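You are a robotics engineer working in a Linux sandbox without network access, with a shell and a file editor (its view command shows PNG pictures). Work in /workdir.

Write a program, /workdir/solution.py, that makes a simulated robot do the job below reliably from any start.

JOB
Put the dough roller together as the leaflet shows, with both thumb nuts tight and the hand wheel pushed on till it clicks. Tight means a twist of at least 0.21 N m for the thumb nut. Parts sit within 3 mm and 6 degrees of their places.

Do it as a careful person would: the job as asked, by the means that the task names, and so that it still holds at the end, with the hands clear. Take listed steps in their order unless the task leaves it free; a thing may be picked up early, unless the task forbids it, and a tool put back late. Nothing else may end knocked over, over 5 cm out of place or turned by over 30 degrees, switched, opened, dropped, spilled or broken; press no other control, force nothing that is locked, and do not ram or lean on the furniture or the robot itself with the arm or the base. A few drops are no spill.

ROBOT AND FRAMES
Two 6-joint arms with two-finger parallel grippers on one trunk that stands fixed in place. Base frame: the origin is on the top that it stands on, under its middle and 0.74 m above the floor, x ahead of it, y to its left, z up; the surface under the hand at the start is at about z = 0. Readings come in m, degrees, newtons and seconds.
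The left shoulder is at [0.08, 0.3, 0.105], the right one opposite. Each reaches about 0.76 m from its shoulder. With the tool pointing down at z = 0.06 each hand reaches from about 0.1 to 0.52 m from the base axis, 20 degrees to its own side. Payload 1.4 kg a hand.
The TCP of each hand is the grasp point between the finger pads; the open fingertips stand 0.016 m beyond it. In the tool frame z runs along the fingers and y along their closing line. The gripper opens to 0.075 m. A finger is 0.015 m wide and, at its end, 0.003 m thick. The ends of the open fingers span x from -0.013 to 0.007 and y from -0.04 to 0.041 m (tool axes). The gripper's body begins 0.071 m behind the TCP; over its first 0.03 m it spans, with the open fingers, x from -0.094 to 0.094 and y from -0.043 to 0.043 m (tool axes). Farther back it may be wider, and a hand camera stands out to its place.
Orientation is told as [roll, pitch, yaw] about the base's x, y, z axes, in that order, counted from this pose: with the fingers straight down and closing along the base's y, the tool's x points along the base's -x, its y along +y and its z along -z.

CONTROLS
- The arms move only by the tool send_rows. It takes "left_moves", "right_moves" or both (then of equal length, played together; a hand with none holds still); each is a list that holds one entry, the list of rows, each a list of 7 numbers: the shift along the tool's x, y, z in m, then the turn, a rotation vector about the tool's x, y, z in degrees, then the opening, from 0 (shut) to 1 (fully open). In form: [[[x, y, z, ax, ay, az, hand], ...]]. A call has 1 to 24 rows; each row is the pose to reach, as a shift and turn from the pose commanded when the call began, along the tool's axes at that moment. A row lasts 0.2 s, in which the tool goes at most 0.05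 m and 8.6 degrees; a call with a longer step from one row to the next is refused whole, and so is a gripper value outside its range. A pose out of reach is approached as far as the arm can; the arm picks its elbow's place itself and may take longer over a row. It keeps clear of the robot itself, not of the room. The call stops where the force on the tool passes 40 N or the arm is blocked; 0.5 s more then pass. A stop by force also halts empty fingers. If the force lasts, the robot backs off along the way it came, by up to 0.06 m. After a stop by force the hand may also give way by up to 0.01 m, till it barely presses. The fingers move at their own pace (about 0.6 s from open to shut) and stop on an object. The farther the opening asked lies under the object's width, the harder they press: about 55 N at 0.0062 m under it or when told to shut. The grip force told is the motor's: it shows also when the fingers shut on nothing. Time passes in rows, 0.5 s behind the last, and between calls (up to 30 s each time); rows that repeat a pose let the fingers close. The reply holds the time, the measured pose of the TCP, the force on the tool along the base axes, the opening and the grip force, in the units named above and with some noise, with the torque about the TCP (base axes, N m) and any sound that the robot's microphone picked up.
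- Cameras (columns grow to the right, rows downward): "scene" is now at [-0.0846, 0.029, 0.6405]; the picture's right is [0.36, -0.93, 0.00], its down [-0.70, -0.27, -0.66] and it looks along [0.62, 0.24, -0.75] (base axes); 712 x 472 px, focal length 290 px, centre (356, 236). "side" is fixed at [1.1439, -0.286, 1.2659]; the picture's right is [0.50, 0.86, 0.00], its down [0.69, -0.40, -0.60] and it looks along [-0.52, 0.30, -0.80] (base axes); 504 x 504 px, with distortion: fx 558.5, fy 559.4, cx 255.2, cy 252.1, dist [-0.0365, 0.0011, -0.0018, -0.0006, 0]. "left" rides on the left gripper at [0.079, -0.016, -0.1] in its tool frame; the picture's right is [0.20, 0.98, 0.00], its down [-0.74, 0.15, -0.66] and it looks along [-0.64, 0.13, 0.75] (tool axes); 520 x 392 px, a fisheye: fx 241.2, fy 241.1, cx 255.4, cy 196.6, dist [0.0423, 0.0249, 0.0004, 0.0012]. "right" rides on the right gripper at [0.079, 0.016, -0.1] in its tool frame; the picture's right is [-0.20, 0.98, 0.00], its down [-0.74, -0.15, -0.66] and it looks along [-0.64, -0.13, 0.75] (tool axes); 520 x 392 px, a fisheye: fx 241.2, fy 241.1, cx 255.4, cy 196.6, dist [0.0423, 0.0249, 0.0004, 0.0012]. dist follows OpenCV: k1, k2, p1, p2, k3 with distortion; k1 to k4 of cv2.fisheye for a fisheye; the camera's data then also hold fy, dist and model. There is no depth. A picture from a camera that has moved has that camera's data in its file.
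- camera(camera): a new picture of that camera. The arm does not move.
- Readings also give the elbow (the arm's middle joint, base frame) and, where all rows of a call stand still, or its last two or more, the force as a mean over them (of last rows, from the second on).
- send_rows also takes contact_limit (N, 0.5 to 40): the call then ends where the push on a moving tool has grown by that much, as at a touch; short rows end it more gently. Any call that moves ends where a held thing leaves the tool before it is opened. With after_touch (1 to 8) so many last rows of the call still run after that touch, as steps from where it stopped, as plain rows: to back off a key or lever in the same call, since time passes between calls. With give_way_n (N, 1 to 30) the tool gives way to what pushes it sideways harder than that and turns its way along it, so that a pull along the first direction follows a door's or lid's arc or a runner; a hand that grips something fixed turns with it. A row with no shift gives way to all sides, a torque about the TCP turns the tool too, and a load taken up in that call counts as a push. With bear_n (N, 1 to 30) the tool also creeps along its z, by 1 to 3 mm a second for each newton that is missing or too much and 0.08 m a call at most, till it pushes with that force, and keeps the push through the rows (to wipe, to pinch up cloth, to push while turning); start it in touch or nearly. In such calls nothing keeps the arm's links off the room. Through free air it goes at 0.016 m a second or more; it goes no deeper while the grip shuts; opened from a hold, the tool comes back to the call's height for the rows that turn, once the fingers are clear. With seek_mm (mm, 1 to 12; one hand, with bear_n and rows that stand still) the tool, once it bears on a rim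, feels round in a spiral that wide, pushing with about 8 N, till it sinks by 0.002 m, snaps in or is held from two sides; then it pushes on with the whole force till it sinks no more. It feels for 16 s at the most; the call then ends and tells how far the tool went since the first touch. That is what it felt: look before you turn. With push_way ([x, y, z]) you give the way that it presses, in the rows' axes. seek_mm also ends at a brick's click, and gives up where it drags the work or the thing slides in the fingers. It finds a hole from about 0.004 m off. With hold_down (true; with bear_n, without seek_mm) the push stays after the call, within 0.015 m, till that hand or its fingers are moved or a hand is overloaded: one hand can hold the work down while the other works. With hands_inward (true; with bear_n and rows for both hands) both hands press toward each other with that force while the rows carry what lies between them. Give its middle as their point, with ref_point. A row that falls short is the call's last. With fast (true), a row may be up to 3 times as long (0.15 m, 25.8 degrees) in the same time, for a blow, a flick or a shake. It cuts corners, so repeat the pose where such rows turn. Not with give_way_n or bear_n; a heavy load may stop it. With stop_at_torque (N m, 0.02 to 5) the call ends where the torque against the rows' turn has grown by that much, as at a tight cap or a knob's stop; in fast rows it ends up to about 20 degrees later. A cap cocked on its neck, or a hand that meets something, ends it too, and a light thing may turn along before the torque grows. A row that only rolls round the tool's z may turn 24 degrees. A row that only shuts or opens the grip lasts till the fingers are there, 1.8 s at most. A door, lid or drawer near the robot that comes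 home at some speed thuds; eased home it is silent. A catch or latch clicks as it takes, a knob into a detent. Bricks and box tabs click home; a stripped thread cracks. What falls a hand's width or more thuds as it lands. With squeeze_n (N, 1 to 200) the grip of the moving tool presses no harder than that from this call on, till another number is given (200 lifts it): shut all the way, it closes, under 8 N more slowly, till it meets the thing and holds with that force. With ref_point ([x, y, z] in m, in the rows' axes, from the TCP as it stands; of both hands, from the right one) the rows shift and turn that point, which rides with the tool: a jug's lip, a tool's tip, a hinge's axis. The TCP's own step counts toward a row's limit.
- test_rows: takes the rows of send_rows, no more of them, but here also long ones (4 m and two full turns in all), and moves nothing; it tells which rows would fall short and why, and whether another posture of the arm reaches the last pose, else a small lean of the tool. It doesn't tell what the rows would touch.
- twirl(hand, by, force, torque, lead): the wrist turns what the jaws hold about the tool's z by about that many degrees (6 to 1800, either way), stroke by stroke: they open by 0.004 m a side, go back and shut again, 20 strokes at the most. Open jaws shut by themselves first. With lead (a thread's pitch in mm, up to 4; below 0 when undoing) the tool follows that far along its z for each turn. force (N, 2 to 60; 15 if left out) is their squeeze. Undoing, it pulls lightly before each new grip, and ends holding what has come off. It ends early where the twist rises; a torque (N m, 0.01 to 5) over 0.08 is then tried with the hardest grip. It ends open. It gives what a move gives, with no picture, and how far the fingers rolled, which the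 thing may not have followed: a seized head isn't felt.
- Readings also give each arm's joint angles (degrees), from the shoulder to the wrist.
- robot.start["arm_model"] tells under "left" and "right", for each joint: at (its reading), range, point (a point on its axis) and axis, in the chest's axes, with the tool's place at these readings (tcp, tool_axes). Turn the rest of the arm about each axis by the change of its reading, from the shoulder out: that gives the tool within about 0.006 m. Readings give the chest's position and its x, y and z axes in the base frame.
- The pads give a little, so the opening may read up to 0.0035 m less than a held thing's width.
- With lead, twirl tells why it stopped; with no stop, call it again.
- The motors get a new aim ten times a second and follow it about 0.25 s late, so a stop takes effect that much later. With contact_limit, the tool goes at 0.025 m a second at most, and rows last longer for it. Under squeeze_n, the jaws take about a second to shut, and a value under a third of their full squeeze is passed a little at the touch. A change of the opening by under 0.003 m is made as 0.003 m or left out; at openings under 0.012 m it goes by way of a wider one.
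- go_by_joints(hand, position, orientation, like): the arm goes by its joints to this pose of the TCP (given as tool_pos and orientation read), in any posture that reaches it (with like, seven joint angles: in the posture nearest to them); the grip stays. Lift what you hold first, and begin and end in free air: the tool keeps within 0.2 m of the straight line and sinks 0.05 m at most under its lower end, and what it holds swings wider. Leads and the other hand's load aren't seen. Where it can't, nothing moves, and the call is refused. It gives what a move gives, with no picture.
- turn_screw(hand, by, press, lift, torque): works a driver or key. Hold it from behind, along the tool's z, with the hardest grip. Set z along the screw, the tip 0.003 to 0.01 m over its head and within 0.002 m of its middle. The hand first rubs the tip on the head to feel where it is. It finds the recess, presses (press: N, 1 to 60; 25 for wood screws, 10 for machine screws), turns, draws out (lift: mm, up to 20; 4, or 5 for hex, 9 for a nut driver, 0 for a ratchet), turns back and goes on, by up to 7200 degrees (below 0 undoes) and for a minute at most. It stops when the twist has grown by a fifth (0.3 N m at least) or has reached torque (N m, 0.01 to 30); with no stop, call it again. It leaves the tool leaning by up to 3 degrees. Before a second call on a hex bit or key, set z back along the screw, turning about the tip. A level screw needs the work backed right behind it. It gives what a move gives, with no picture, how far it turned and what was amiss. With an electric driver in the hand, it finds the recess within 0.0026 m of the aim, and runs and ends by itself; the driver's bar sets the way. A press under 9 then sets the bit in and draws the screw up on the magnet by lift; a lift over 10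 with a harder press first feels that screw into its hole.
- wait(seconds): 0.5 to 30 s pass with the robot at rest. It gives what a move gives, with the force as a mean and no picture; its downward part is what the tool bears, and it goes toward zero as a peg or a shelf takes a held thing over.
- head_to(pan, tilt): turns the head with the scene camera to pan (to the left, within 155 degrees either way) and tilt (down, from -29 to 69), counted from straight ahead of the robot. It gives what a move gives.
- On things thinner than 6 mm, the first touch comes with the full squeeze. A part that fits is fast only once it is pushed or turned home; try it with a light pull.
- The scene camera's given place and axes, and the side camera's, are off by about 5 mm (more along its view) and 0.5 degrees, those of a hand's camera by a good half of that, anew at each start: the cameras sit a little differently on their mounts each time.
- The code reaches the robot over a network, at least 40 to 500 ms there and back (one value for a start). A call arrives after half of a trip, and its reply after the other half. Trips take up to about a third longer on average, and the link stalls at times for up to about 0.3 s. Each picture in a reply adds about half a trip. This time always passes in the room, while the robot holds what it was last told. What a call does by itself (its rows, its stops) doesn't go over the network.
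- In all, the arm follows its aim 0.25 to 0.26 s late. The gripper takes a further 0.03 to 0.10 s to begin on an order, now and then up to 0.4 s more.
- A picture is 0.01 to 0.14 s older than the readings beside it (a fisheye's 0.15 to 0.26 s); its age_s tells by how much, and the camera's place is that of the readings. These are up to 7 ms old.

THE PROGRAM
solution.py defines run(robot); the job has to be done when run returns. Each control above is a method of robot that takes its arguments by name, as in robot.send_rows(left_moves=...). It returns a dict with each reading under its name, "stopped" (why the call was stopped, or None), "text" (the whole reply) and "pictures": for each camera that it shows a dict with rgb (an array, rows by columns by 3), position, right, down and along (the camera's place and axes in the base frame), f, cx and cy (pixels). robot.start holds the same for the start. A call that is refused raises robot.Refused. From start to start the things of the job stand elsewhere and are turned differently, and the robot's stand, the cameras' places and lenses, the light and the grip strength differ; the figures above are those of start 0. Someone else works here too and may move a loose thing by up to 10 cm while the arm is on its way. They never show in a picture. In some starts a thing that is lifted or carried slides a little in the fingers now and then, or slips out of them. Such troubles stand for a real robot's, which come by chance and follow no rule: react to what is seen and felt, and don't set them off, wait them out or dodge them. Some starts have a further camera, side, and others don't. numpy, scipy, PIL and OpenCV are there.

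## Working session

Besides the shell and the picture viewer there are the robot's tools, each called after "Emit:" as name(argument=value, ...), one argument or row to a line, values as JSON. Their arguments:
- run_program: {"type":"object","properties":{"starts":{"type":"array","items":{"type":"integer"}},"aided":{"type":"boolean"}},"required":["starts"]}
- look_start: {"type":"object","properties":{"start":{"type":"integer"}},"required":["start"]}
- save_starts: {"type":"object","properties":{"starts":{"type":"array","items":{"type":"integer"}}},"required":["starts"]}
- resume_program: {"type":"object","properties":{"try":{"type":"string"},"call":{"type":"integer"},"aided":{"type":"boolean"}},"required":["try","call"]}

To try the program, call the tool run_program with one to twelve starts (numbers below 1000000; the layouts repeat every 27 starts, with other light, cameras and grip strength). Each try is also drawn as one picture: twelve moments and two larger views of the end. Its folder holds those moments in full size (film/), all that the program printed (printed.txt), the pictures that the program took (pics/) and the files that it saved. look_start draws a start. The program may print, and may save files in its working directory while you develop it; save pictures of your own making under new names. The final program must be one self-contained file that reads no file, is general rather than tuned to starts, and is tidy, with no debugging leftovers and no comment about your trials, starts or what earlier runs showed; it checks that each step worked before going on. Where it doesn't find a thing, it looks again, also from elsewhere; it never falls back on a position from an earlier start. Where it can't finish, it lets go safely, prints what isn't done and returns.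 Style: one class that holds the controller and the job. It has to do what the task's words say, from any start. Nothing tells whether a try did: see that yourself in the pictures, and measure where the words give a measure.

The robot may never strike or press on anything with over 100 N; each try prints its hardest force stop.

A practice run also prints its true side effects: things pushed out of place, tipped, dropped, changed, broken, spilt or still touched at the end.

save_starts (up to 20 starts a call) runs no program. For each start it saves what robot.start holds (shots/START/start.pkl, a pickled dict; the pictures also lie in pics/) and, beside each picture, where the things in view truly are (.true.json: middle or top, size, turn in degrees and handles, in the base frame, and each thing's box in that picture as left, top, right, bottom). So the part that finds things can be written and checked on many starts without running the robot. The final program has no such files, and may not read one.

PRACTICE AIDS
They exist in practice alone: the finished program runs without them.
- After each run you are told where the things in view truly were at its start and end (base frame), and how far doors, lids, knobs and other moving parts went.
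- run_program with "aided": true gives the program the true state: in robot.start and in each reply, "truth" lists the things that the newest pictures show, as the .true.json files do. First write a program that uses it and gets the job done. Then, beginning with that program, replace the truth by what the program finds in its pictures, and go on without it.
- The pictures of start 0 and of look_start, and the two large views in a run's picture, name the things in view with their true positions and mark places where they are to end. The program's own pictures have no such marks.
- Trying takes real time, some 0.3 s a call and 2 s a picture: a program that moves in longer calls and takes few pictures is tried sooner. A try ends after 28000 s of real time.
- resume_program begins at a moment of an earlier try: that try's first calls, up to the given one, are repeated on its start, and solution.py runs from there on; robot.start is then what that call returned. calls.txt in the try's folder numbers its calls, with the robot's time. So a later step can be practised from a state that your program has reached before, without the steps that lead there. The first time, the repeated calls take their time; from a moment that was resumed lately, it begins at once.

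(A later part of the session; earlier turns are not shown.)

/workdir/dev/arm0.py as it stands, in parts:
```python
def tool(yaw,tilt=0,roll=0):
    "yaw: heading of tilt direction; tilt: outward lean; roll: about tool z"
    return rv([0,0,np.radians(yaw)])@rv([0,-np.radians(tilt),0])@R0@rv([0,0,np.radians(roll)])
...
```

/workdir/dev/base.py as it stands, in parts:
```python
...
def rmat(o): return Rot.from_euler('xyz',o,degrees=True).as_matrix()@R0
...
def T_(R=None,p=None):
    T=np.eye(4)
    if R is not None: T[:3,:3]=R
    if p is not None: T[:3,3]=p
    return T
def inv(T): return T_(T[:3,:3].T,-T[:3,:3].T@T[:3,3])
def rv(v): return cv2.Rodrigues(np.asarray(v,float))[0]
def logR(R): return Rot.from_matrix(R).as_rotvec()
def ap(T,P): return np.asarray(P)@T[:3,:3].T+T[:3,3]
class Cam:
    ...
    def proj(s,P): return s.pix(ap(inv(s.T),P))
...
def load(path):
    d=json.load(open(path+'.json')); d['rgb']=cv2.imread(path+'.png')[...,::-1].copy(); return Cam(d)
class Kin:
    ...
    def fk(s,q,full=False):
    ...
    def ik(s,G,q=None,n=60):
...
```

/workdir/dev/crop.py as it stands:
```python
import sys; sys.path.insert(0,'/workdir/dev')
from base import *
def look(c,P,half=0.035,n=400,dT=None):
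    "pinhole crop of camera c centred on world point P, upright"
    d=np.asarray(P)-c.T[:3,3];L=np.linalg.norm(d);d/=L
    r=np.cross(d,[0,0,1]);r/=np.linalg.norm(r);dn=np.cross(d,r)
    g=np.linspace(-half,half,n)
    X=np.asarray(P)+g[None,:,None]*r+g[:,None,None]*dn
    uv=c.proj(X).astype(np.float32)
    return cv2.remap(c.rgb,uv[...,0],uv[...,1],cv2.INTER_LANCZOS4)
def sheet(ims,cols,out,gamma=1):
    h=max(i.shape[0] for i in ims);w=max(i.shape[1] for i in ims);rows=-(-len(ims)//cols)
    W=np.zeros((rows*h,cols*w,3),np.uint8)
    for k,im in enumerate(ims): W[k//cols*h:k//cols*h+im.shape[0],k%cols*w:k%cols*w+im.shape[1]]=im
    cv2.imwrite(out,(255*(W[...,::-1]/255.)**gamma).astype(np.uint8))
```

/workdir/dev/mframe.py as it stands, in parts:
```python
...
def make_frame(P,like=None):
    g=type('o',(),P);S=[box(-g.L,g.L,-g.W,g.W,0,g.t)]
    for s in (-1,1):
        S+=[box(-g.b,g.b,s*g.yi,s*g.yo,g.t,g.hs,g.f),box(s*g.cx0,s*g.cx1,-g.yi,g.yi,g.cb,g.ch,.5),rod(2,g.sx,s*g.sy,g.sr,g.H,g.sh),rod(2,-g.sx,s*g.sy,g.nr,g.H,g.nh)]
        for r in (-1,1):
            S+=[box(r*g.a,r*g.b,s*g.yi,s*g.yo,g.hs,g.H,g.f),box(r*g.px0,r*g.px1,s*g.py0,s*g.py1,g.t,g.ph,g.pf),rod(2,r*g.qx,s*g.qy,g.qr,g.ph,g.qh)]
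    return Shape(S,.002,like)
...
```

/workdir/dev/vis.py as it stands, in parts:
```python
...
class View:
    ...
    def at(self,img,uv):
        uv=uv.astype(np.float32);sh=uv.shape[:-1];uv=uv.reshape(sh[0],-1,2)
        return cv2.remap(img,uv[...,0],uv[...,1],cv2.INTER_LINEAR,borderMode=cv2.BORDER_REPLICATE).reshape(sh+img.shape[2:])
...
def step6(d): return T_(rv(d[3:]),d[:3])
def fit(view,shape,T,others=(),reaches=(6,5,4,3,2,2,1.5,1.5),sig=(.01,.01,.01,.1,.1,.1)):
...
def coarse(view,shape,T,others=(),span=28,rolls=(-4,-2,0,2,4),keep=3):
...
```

View /workdir/tmp/a.png

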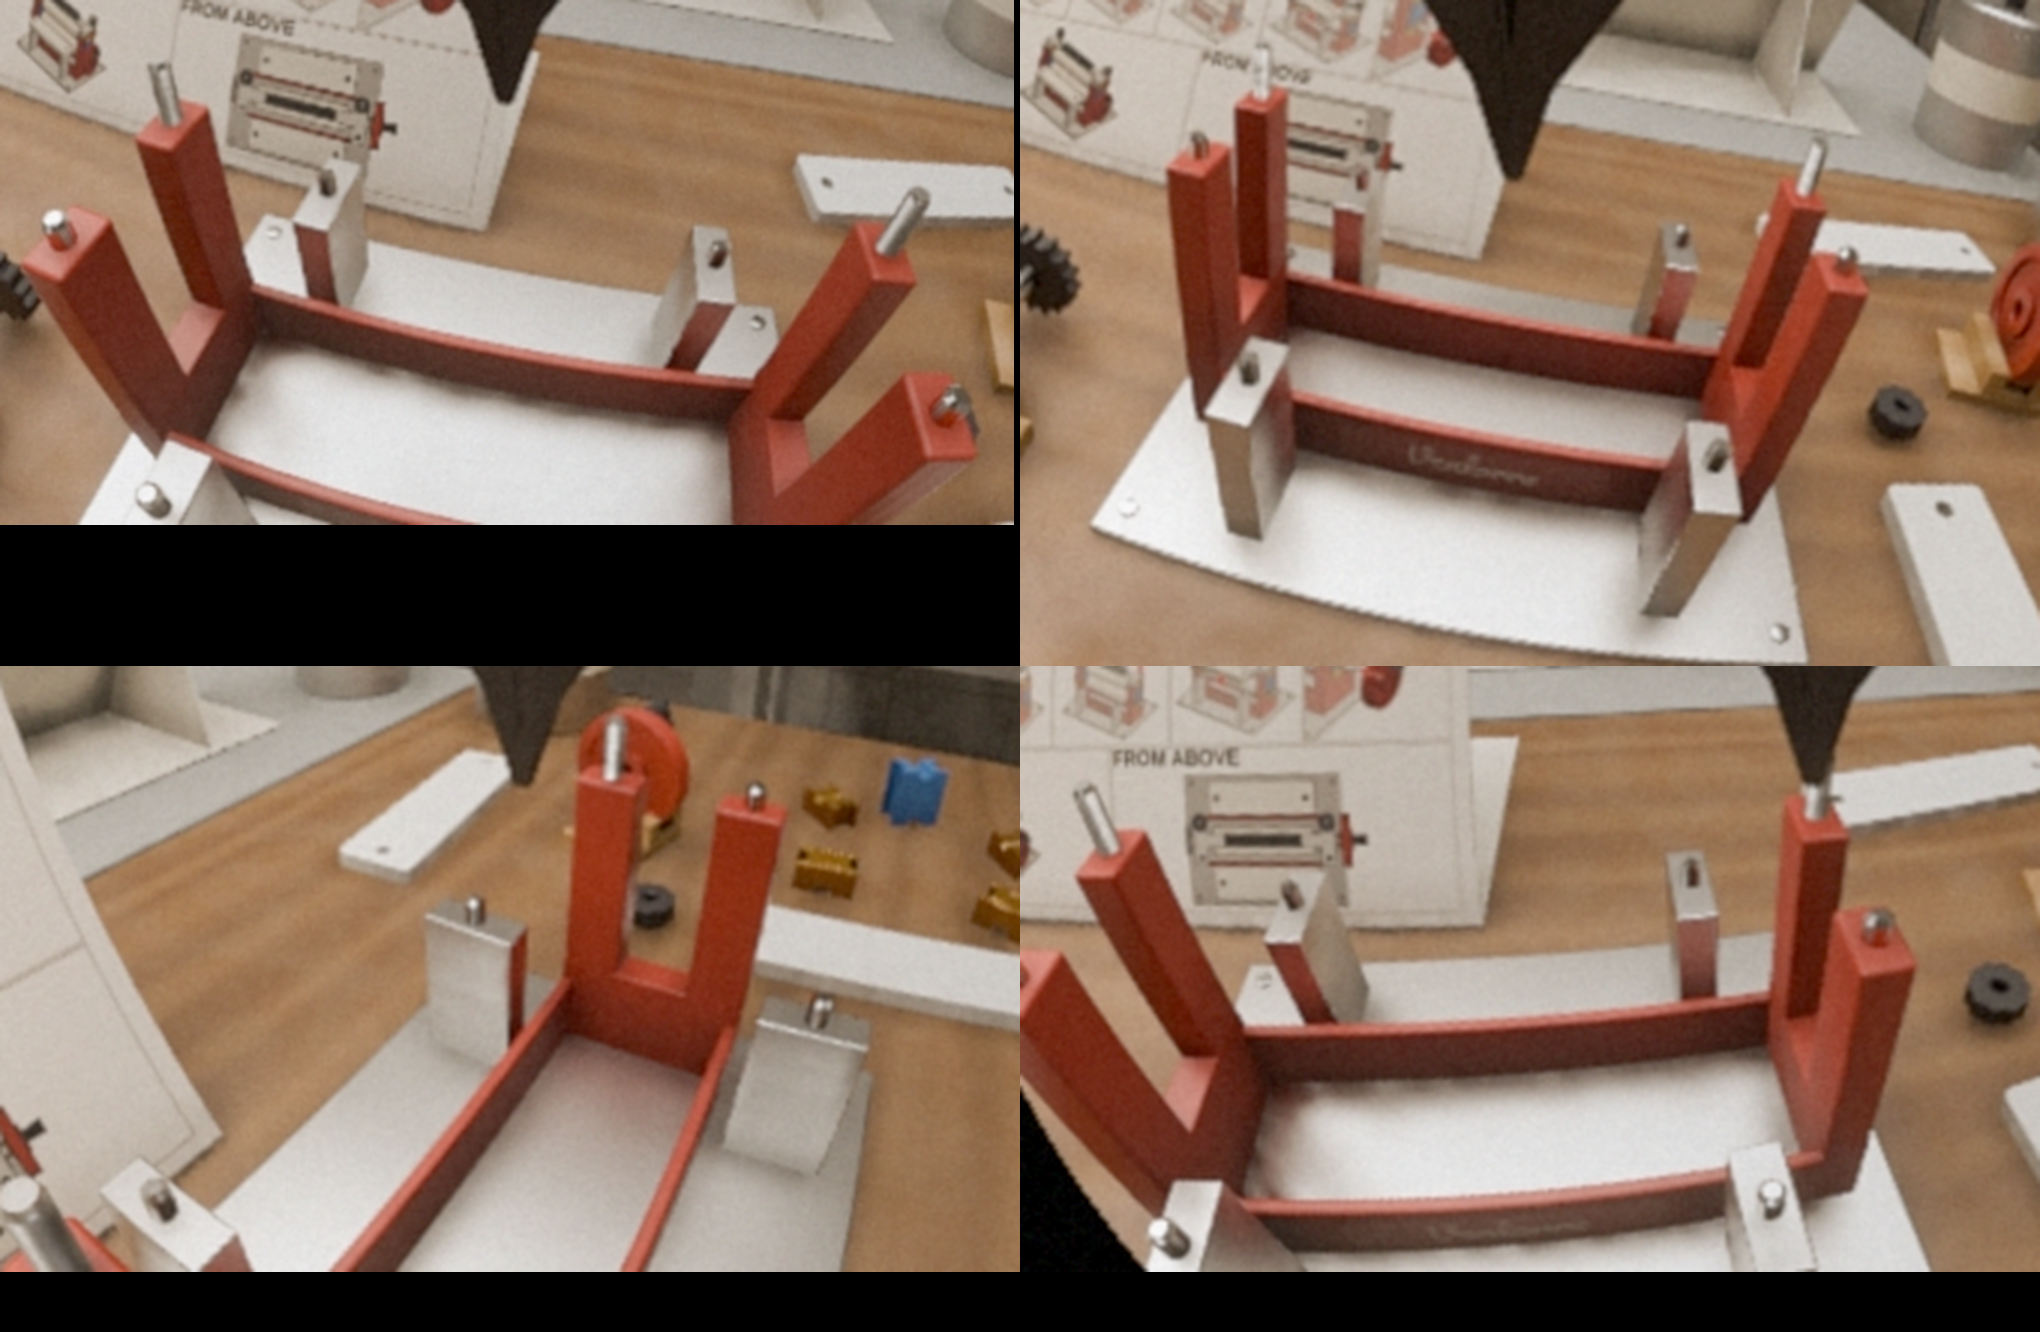

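```bash
cd /workdir; python3 dev/mframe.py
```

```text
3612
008 [np.float64(0.67), np.float64(0.32), np.float64(0.3)] 2139 [ 7.2 -2.4  2.4] [-4.4 -1.6 -2.3] 0.45
012 [np.float64(0.62), np.float64(0.63), np.float64(0.62)] 1483 [11.7 -1.5  5.4] [-4.3 -2.1 -2.7] 0.34
016 [np.float64(0.62), np.float64(0.51), np.float64(0.62)] 1769 [ 1.8 -6.1  1.4] [-5.  -0.8 -1.5] 0.38
019 [np.float64(0.57), np.float64(0.58), np.float64(0.52)] 1345 [11.3 -3.   5.8] [-4.8 -0.9 -1.2] 0.32
023 [np.float64(0.63), np.float64(0.63), np.float64(0.55)] 772 [ 7.2  5.9 10.7] [-2.  -1.9 -3.8] 0.22
026 [np.float64(0.6), np.float64(0.52), np.float64(0.46)] 1747 [6.9 1.5 4.8] [-3.6 -1.1 -2.5] 0.37
030 [np.float64(0.57), np.float64(0.62), np.float64(0.57)] 1677 [6.1 0.8 1. ] [-3.  -2.4 -2.8] 0.39
034 [np.float64(0.59), np.float64(0.62), np.float64(0.56)] 787 [ 3.6 -2.5 -0.8] [-5.  -0.2  0.8] 0.2
046 [np.float64(0.63), np.float64(0.44), np.float64(0.46)] 1382 [ 4.5  2.2 -3.3] [-2.7  1.7  3.3] 0.32
050 [np.float64(0.7), np.float64(0.45), np.float64(0.44)] 2426 [3.6 2.4 0.8] [-3.8 -1.3 -2.4] 0.51
094 [np.float64(0.68), np.float64(0.46), np.float64(0.47)] 1745 [ 4.5 -4.3  3.3] [-4.2 -2.  -2.3] 0.35
097 [np.float64(0.72), np.float64(0.55), np.float64(0.59)] 1085 [ 7.2 -4.7  5.7] [-3.5 -2.5 -2.3] 0.26
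105 [np.float64(0.68), np.float64(0.69), np.float64(0.43)] 1682 [-3.8 -5.2  1.2] [-2.8 -1.9 -3.1] 0.4
108 [np.float64(0.65), np.float64(0.67), np.float64(0.44)] 2412 [ 1.2 -2.8  1.4] [-3.9 -1.7 -2.3] 0.45
112 [np.float64(0.66), np.float64(0.45), np.float64(0.62)] 1409 [-1.1 -6.7  6.4] [-4.5 -1.  -2. ] 0.31
129 [np.float64(0.72), np.float64(0.72), np.float64(0.44)] 1662 [-2.6 -7.9  1.7] [-5.  -1.1 -1.4] 0.33
133 [np.float64(0.66), np.float64(0.45), np.float64(0.43)] 1354 [12.7  9.4 11.8] [-3.2 -1.4 -1.9] 0.29
med res 0.249 a=16.13(0.05) b=39.08(0.05) yi=108.28(0.05) yo=123.58(0.05) H=135.67(0.07) hs=46.59(0.11) L=104.02(0.05) px0=48.04(0.06) px1=88.22(0.08) py0=72.90(0.05) py1=88.18(0.06) ph=75.36(0.07) cx0=34.70(0.02) cx1=39.61(0.03) ch=36.63(0.04) cb=4.00(1.00) sx=28.28(0.04) sy=115.98(0.05) sh=159.08(0.10) nh=145.09(0.12) qx=67.82(0.06) qy=80.49(0.05) qh=86.84(0.11) sr=3.77(0.03) nr=2.79(0.04) qr=2.82(0.03) f=0.67(0.14) pf=0.31(0.20)
```

View /workdir/tmp/a.png

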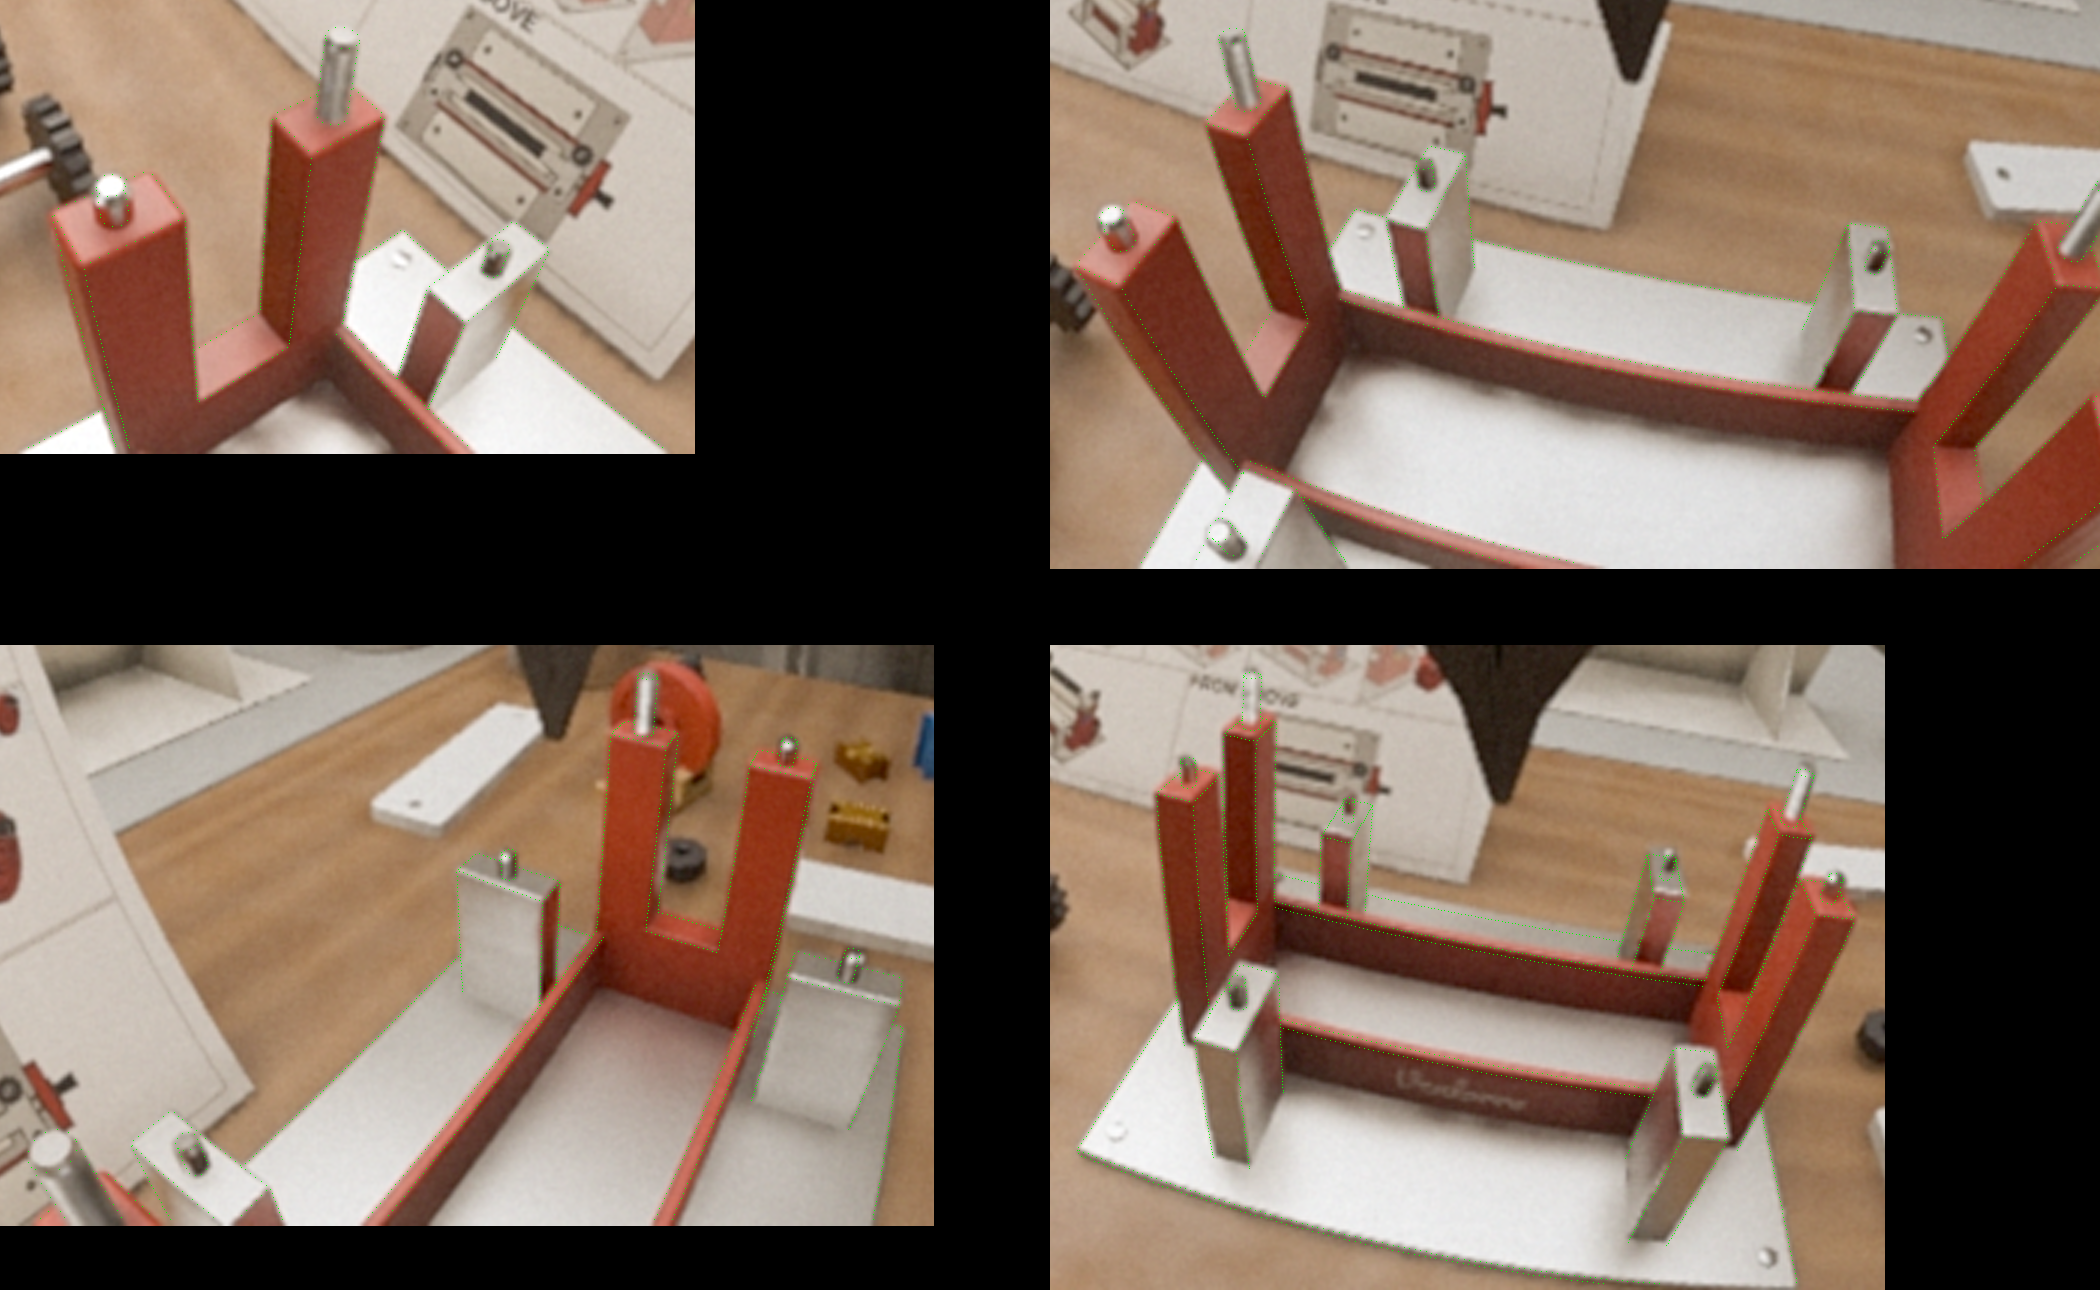

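```bash
cd /workdir; cat > dev/mscene.py <<'EOF'
from mframe import *
import glob
P,_,_=pickle.load(open('tmp/frame.pkl','rb'));sh=make_frame(P)
def planar(x,y,a,z=0): return T_(rv([0,0,a]),[x,y,z])
def find_frame(c,v):
    f=v.feat;red=cv2.GaussianBlur(np.clip((f[...,1]-.75)/.3,0,1),(0,0),1.5);white=cv2.GaussianBlur(np.clip((.3-f[...,1])/.15,0,1),(0,0),1.5)
    A=np.array([(a*.028,b*.116,z) for a in(-1,1) for b in (-1,1) for z in (.05,.07,.09,.11,.13)]+[(a*.037,y,.028) for a in(-1,1) for y in np.linspace(-.06,.06,6)])
    B=np.array([(-.095,y,0) for y in np.linspace(-.13,.13,8)]+[(-.07,y,0) for y in (-.12,-.03,0,.03)])
    G=np.stack(np.meshgrid(np.arange(.15,.65,.008),np.arange(-.15,.5,.008),np.radians(np.arange(-60,61,4)),indexing='ij'),-1).reshape(-1,3)
    def sc(G):
        out=0
        for Q,m in ((A,red),(B,white*.5)):
            co,si=np.cos(G[:,2:]),np.sin(G[:,2:])
            X=np.stack([G[:,:1]+co*Q[:,0]-si*Q[:,1],G[:,1:2]+si*Q[:,0]+co*Q[:,1],0*co+Q[:,2]],-1)
            out=out+v.at(m,c.proj(X)).mean(1)
        return out
    s=np.concatenate([sc(G[i:i+20000]) for i in range(0,len(G),20000)])
    return planar(*G[s.argmax()]),s.max()
out={};zs=[]
for st in range(27):
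    f=sorted(glob.glob(glob.glob(f'runs/00[789]_start{st}/pics')[0]+'/*scene.png'))
    c=load(f[1][:-4]);v=View(c);F,s=find_frame(c,v)
    T,q,m=max([fit(v,sh,T1,reaches=(3,3,2,2,1.5,1.5,1,1),sig=(.01,.01,.01,.02,.02,.1)) for T1 in coarse(v,sh,inv(c.T)@F,span=6)],key=lambda r:r[1])
    F=c.T@T;out[st]=F;zs.append(F[2,3])
    st_=ap(F,np.array([[.028,.116,0],[.028,-.116,0],[.068,0,0]]))
    print(st,round(s,2),round(q,2),F[:3,3].round(4),np.degrees(logR(F[:3,:3])).round(1),'r studs/plate',np.linalg.norm(st_[:,:2]-[.06,.3],axis=1).round(3),'rR',np.linalg.norm(st_[1,:2]-[.06,-.3]).round(3))
print(np.mean(zs),np.std(zs));pickle.dump(out,open('tmp/frames.pkl','wb'))
EOF
python3 dev/mscene.py
```

```text
0 1.27 0.81 [ 0.4001  0.2646 -0.0005] [-0.  -0.3  3.8] r studs/plate [0.37  0.404 0.409] rR 0.587
1 1.3 0.8 [ 4.069e-01  1.837e-01 -3.000e-04] [-0.  -0.7 -1. ] r studs/plate [0.377 0.44  0.431] rR 0.523
2 1.11 0.82 [ 0.3363  0.2542 -0.0033] [ 0.3 -0.2 10.4] r studs/plate [0.292 0.36  0.345] rR 0.551
3 1.25 0.84 [ 0.4098  0.2072 -0.0027] [ 0.1 -0.5  5.9] r studs/plate [0.367 0.44  0.426] rR 0.555
4 1.32 0.79 [ 0.4026  0.1863 -0.0039] [-0.1  0.2  4.1] r studs/plate [0.362 0.442 0.425] rR 0.531
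5 1.19 0.85 [ 0.3198  0.2557 -0.0014] [ 0.3 -0.1 12.5] r studs/plate [0.273 0.347 0.328] rR 0.546
6 1.24 0.79 [ 0.438   0.1211 -0.0095] [-0.2 -0.3 -4. ] r studs/plate [0.419 0.496 0.482] rR 0.5
7 1.33 0.81 [0.4434 0.098  0.0008] [ 0.1 -0.  -6.9] r studs/plate [0.435 0.511 0.498] rR 0.486
8 1.18 0.81 [0.4482 0.093  0.0026] [ 0.6 -0.5 -7.2] r studs/plate [0.441 0.517 0.504] rR 0.486
9 1.23 0.84 [ 0.4036  0.172  -0.0084] [-0.3  0.6  4.8] r studs/plate [0.362 0.451 0.429] rR 0.524
10 1.3 0.76 [ 4.194e-01  1.543e-01 -4.000e-04] [ 0.8 -0.3  3.4] r studs/plate [0.382 0.472 0.45 ] rR 0.521
11 1.16 0.85 [ 0.3592  0.2562 -0.0024] [ 0.4  0.  11.5] r studs/plate [0.313 0.381 0.367] rR 0.568
12 1.26 0.83 [ 0.3953  0.2245 -0.005 ] [-0.5 -0.1  9.5] r studs/plate [0.347 0.425 0.407] rR 0.564
13 1.38 0.81 [0.4404 0.083  0.0005] [  0.2  -0.4 -12.2] r studs/plate [0.446 0.51  0.503] rR 0.465
14 1.14 0.83 [ 0.3593  0.2558 -0.006 ] [ 0.3 -0.1  7.2] r studs/plate [0.321 0.375 0.368] rR 0.56
15 1.21 0.81 [0.4568 0.2053 0.0049] [-0.2 -1.2 -3.2] r studs/plate [0.432 0.469 0.475] rR 0.571
16 1.22 0.78 [ 4.329e-01  1.077e-01 -4.000e-04] [ 0.4 -0.1 -6.7] r studs/plate [0.422 0.496 0.484] rR 0.483
17 1.27 0.84 [ 0.4159  0.0636 -0.002 ] [-0.1 -0.  -8.2] r studs/plate [0.419 0.511 0.49 ] rR 0.441
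18 1.36 0.8 [0.4299 0.1435 0.0011] [-0.  -0.4 -0.9] r studs/plate [0.402 0.481 0.465] rR 0.514
19 1.11 0.81 [0.4041 0.1006 0.0011] [  0.1  -0.1 -44.5] r studs/plate [0.466 0.414 0.464] rR 0.411
20 1.33 0.76 [ 0.4283  0.0823 -0.0032] [  0.6  -0.4 -11.9] r studs/plate [0.434 0.502 0.493] rR 0.455
21 1.33 0.83 [4.170e-01 1.629e-01 1.000e-04] [0.6 0.1 0.8] r studs/plate [0.384 0.462 0.446] rR 0.52
22 1.37 0.83 [0.39   0.1319 0.001 ] [ 0.4  0.3 -1.9] r studs/plate [0.366 0.455 0.433] rR 0.474
23 1.25 0.84 [ 0.412   0.2163 -0.0066] [ 0.5 -0.2 -4.3] r studs/plate [0.39  0.422 0.429] rR 0.545
24 1.27 0.82 [ 0.3626  0.2168 -0.0096] [ 0.4 -0.1  0.1] r studs/plate [0.332 0.386 0.38 ] rR 0.52
25 1.3 0.76 [0.4014 0.1194 0.0033] [ 0.3 -0.3 -7.2] r studs/plate [0.39  0.464 0.45 ] rR 0.465
26 1.21 0.85 [0.3383 0.086  0.0048] [  0.4  -0.5 -14. ] r studs/plate [0.351 0.434 0.414] rR 0.385
-0.0016710789020083947 0.0038703151618509355
```

```bash
cd /workdir
cat > tmp/t5.py <<'EOF'
import sys; sys.path.insert(0,'dev')
from base import *
exec(open('dev/arm0.py').read())
d=pickle.load(open('shots/0/start.pkl','rb'))
K=Kin(d['arm_model']['left'],np.array(d['chest position']))
for z in (.01,.06,.1,.14,.17,.2):
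    o=[]
    for r in np.arange(.3,.74,.04):
        for t in range(-10,91,2):
            if K.ik(T_(tool(0,t),[.06+r,.3,z]),n=100)[1]<1e-4: break
        o.append('%.2f:%3d'%(r,t))
    print(z,' '.join(o))
EOF
python3 tmp/t5.py
python3 - <<'EOF'
import sys; sys.path.insert(0,'/workdir/dev')
from crop import *
D='runs/010_start0/pics/'
ims=[look(load(D+n),P,h,680) for n,P,h in (('126_left',(.51,-.04,.04),.07),('119_left',(.52,-.04,.04),.07),('164_right',(.51,-.04,.04),.08),('168_right',(.51,-.04,.04),.08),('072_left',(.39,.56,.03),.06),('064_left',(.15,.54,.03),.07))]
sheet(ims,3,'tmp/a.png',0.7)
EOF
```

```text
0.01 0.30:-10 0.34:-10 0.38:-10 0.42: -8 0.46: -2 0.50:  8 0.54: 18 0.58: 26 0.62: 36 0.66: 44 0.70: 56
0.06 0.30:-10 0.34:-10 0.38:-10 0.42: -4 0.46:  4 0.50: 12 0.54: 22 0.58: 30 0.62: 38 0.66: 48 0.70: 58
0.1 0.30:-10 0.34: -8 0.38: -4 0.42:  2 0.46:  8 0.50: 16 0.54: 26 0.58: 34 0.62: 42 0.66: 52 0.70: 62
0.14 0.30: -6 0.34: -2 0.38:  2 0.42:  8 0.46: 14 0.50: 22 0.54: 30 0.58: 38 0.62: 46 0.66: 56 0.70: 64
0.17 0.30:  2 0.34:  4 0.38:  8 0.42: 12 0.46: 18 0.50: 26 0.54: 34 0.58: 42 0.62: 50 0.66: 58 0.70: 68
0.2 0.30:  8 0.34: 10 0.38: 14 0.42: 18 0.46: 24 0.50: 30 0.54: 38 0.58: 46 0.62: 54 0.66: 62 0.70: 72
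```

View /workdir/tmp/a.png

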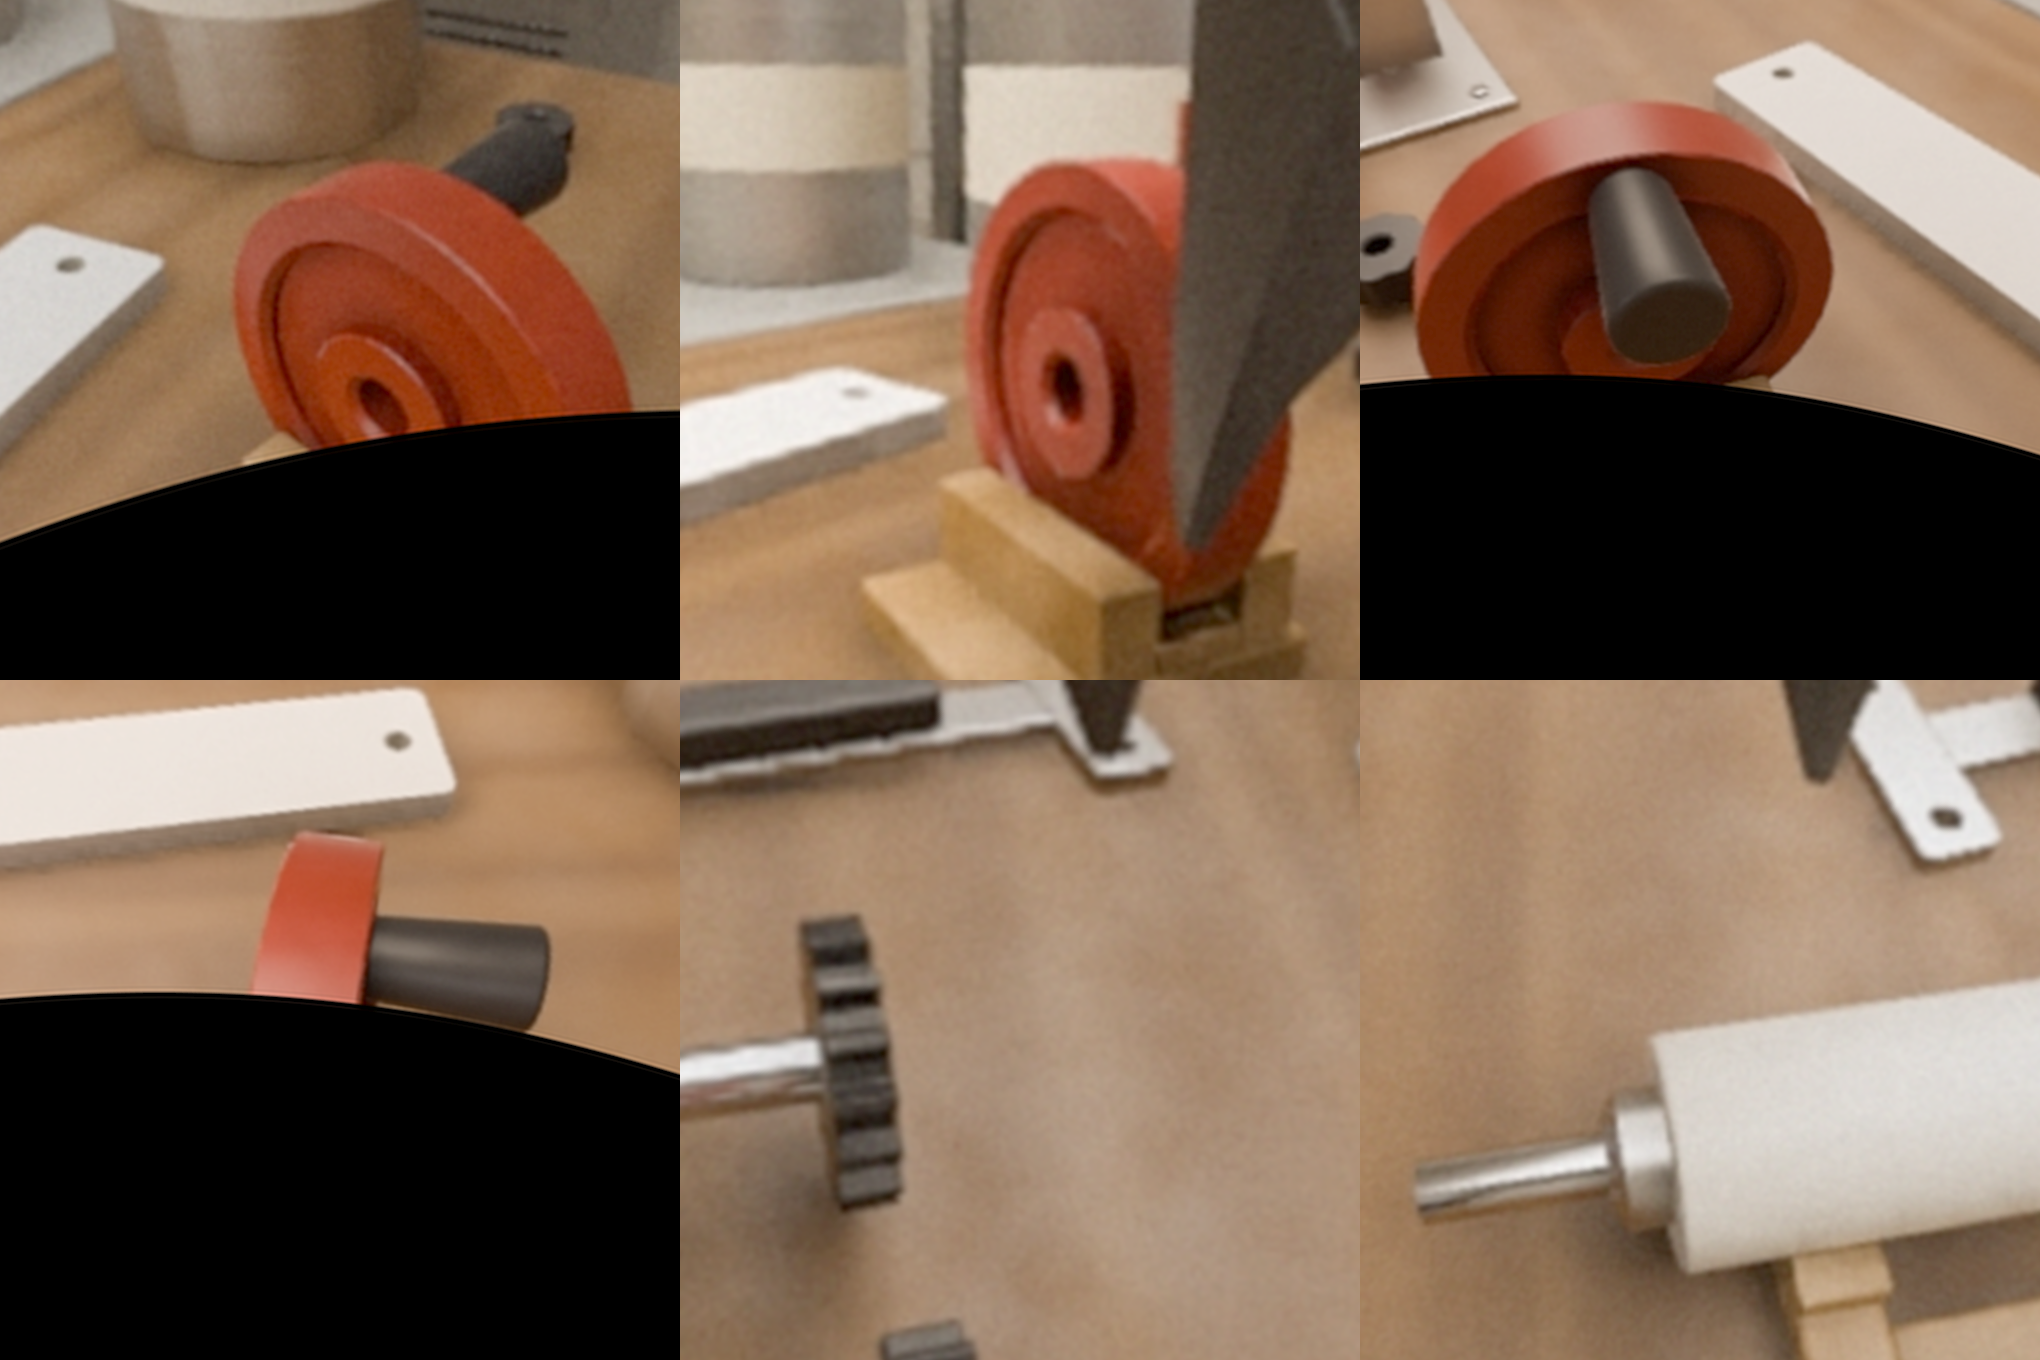

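```bash
cd /workdir; cat > tmp/t6.py <<'EOF'
import sys; sys.path.insert(0,'dev')
from vis import *
np.set_printoptions(precision=1,suppress=True,linewidth=200)
d=pickle.load(open('shots/0/start.pkl','rb'))
K=Kin(d['arm_model']['left'],np.array(d['chest position']))
Ms=[]
for h in ('left','right'):
  Ms=[]
  for st in range(40):
    d_=pickle.load(open(f'shots/{st}/start.pkl','rb'))
    Ms.append(inv(T_(rmat(d_[h+'_orientation']),d_[h+'_tool_pos']))@Cam(d_['pictures'][h]).T)
  print(h,np.mean(Ms,0).round(5).tolist(),np.std(Ms,0).max())
  if h=='left': M=np.mean(Ms,0)
P,names,Ts=pickle.load(open('tmp/frame.pkl','rb'))
F=T_(rv([0,0,np.radians(3.8)]),[.4001,.2646,0])
for n,T in zip(names,Ts):
    c=load(f'runs/010_start0/pics/{n}_left');q,_=K.ik(c.T@inv(M));q2,_=K.ik(F@inv(T)@inv(M),q)
    print(n,np.degrees(q),np.degrees(q2-q),((F@inv(T)@inv(M))[:3,3]-(c.T@inv(M))[:3,3])*1e3)
EOF
python3 tmp/t6.py
```

```text
left [[0.20282, -0.73845, -0.64308, 0.0789], [0.97922, 0.15315, 0.13296, -0.01732], [0.0003, -0.65669, 0.75416, -0.09954], [0.0, 0.0, 0.0, 1.0]] 0.0011699155216478338
right [[-0.20299, -0.7385, -0.64297, 0.07915], [0.97918, -0.15294, -0.13346, 0.01739], [0.00023, -0.65667, 0.75418, -0.10013], [0.0, 0.0, 0.0, 1.0]] 0.001232523281154814
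008 [ 7.7 -4.1 86.  77.6 91.7  7. ] [-2.1 -2.1  1.4 -3.7 -2.  -0.8] [8.  4.2 6.2]
012 [-10.2   0.3  85.4  76.1  92.3   8.4] [-2.7 -2.1  1.9 -4.2 -2.6 -1.9] [6.9 9.8 4.3]
016 [23.1  5.3 79.1 76.3 90.5 -0.9] [-1.  -2.3  2.3 -4.3 -1.   0.3] [ 7.9 -0.9  4.7]
019 [-10.2   9.   77.7  75.2  87.7  -9.2] [-2.3 -2.2  2.5 -4.8 -2.  -1.3] [ 7.4 10.6  3.4]
023 [ -7.5  10.3  76.5  73.2 102.1  29.8] [-2.5 -2.5  3.  -5.1 -2.2 -1.4] [ 5.8 11.2  4.1]
026 [ 6.1 12.7 72.5 79.  92.8  7.4] [-1.7 -2.4  2.6 -4.7 -1.3 -0.4] [8.8 6.1 3.5]
030 [20.7 18.5 65.  79.1 96.  19.2] [-1.2 -2.6  3.2 -4.8 -1.5 -0.1] [8.1 0.8 3.9]
034 [ 17.9  17.1  69.   74.4  78.1 -29.3] [-0.9 -3.2  4.2 -5.8 -1.4 -0.1] [ 7.6 -0.2  4.5]
046 [ -3.5   9.1  76.2  85.   62.5 -70.9] [-1.4 -1.9  1.8 -4.1 -1.4 -0.4] [9.3 5.  5.4]
050 [ 11.4 -19.8 101.6  74.4  93.8  10.1] [-1.8 -4.1  2.4 -4.  -1.6 -0.7] [3.2 2.2 6.9]
094 [23.  -4.9 99.3 84.8 89.3  2.8] [-1.2 -2.4  1.9 -4.  -1.6 -0.1] [ 7.3 -3.  -1.1]
097 [ 43.8  -9.6 122.   68.4  89.1   3.5] [-1.6 -2.   0.5 -2.3 -2.6 -0.8] [ 4.6 -6.7  2.6]
105 [ 37.9 -24.8 133.3  57.7  95.8  25.7] [ 0.5 -3.4  2.3 -3.7 -0.8  1.2] [ 2.3 -8.1  0.2]
108 [ 28.1 -10.7  99.3  81.1  92.3   8.3] [-0.8 -2.5  1.6 -3.7 -1.3  0.1] [ 6.  -4.3  2.3]
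112 [42.8 25.9 73.3 82.  91.   4.2] [ 0.1 -3.3  4.7 -6.7 -0.1  1.2] [ 5.3 -7.2 -3.4]
129 [31.6 -2.  83.6 76.8 89.5  0.9] [-0.5 -2.   1.5 -3.9 -1.3  0.5] [ 6.3 -5.4  5.9]
133 [-27.  -14.2  89.2  83.9  91.4   3. ] [-3.1  3.4 -5.6 -0.1 -1.7 -2.2] [13.2 17.7 13.8]
```

```bash
cd /workdir; cat >> tmp/t6.py <<'EOF'
from scipy.optimize import least_squares
data=[]
for n,T in list(zip(names,Ts))[:-1]:
    c=load(f'runs/010_start0/pics/{n}_left');q,_=K.ik(c.T@inv(M));data.append((q,T))
def res(x,grav):
    out=[]
    Fx=F@T_(rv([0,0,x[15]]),x[12:15]);Mx=M@step6(x[6:12])
    for q,T in data:
        Tt,J,pt=K.fk(q,True)
        lever=np.array([0,np.hypot(*(pt[4]-pt[1])[:2]),np.hypot(*(pt[4]-pt[2])[:2]),np.cross(J[3:,3],Tt[:3,3]-pt[3])[2],np.cross(J[3:,4],Tt[:3,3]-pt[4])[2],0])
        Tp=K.fk(q+x[:6]+grav*x[16:22]*lever)
        E=inv(Tp)@Fx@inv(T)@inv(Mx)
        out+=list(E[:3,3]*1e3)+list(np.degrees(logR(E[:3,:3]))*3)
    return np.r_[out,x[:6]/.05,x[6:9]/.002,x[9:12]/.005,x[12:15]/.005,x[15]/.01,x[16:]/.1]
for grav in (0,1):
    r=least_squares(res,np.zeros(22),args=(grav,));x=r.x
    print('dq',np.degrees(x[:6]),'mount',x[6:9]*1e3,np.degrees(x[9:12]),'F',x[12:15]*1e3,np.degrees(x[15]),'g',np.degrees(x[16:]))
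    print((r.fun[:6*len(data)].reshape(-1,6)/[1,1,1,3,3,3]).T)
EOF
python3 tmp/t6.py | tail -16
```

```text
129 [31.6 -2.  83.6 76.8 89.5  0.9] [-0.5 -2.   1.5 -3.9 -1.3  0.5] [ 6.3 -5.4  5.9]
133 [-27.  -14.2  89.2  83.9  91.4   3. ] [-3.1  3.4 -5.6 -0.1 -1.7 -2.2] [13.2 17.7 13.8]
dq [-1.   0.2 -0.2 -4.3 -1.4  0. ] mount [1.8 0.8 0.7] [-0.2  0.  -0.1] F [11.9 -3.9 -0.4] 0.10590716065502673 g [0. 0. 0. 0. 0. 0.]
[[-0.9 -0.1 -0.4  0.2 -0.6 -1.  -0.8  0.5 -1.1  3.  -0.4  0.3  2.2  0.1 -0.3 -0.9]
 [ 0.3 -0.3  0.4  0.   0.9  0.8 -0.1 -1.4 -0.4  0.3 -0.3  2.7 -1.2 -0.3  0.2 -1. ]
 [-0.7  0.2  0.2  0.9  1.1  0.2  0.4  0.8  0.2 -2.1 -0.2 -4.6  2.9 -0.4  1.   0.1]
 [ 0.1  0.5 -0.4  0.   0.1 -0.3 -0.1 -0.2 -0.2  0.1  0.2  1.2  0.1  0.  -1.2  0. ]
 [ 0.2  0.1  0.2  0.   0.2  0.1  0.3 -0.2  0.3 -1.2 -0.   0.7 -0.3 -0.1 -0.9  0.2]
 [-0.2  0.3 -0.3  0.1  0.  -0.3 -0.   0.3 -0.  -0.  -0.1  0.1  0.2  0.1 -0.2 -0.1]]
dq [-1.  -0.9 -1.8 -4.6 -1.4 -0. ] mount [1.5 1.2 0.7] [-0.1  0.1 -0.1] F [11.3 -3.7 -1.1] 0.09619466966775544 g [-0.   2.3  7.3  0.5  3.3  0. ]
[[-0.8 -0.2 -0.4  0.  -0.7 -0.9 -0.4  0.2 -0.6  2.9 -0.5  0.2  1.9  0.  -0.3 -0.8]
 [ 0.5 -0.1  0.3  0.3  0.9  0.9 -0.2 -1.4 -0.1  0.3 -0.2  2.6 -1.5 -0.4 -0.1 -1.1]
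 [-0.3  0.3  0.2  0.7  0.8 -0.  -0.1  0.2  0.4 -1.6  0.1 -4.3  2.8 -0.1  0.4  0.5]
 [ 0.1  0.5 -0.3  0.   0.2 -0.3 -0.  -0.2 -0.   0.   0.2  1.1 -0.  -0.  -1.2  0. ]
 [ 0.2  0.2  0.1 -0.1  0.1  0.   0.2 -0.4  0.3 -0.9  0.1  0.9 -0.2  0.1 -1.   0.2]
 [-0.2  0.3 -0.3  0.1  0.  -0.3 -0.   0.3 -0.1 -0.  -0.1  0.1  0.2  0.1 -0.1 -0.1]]
```

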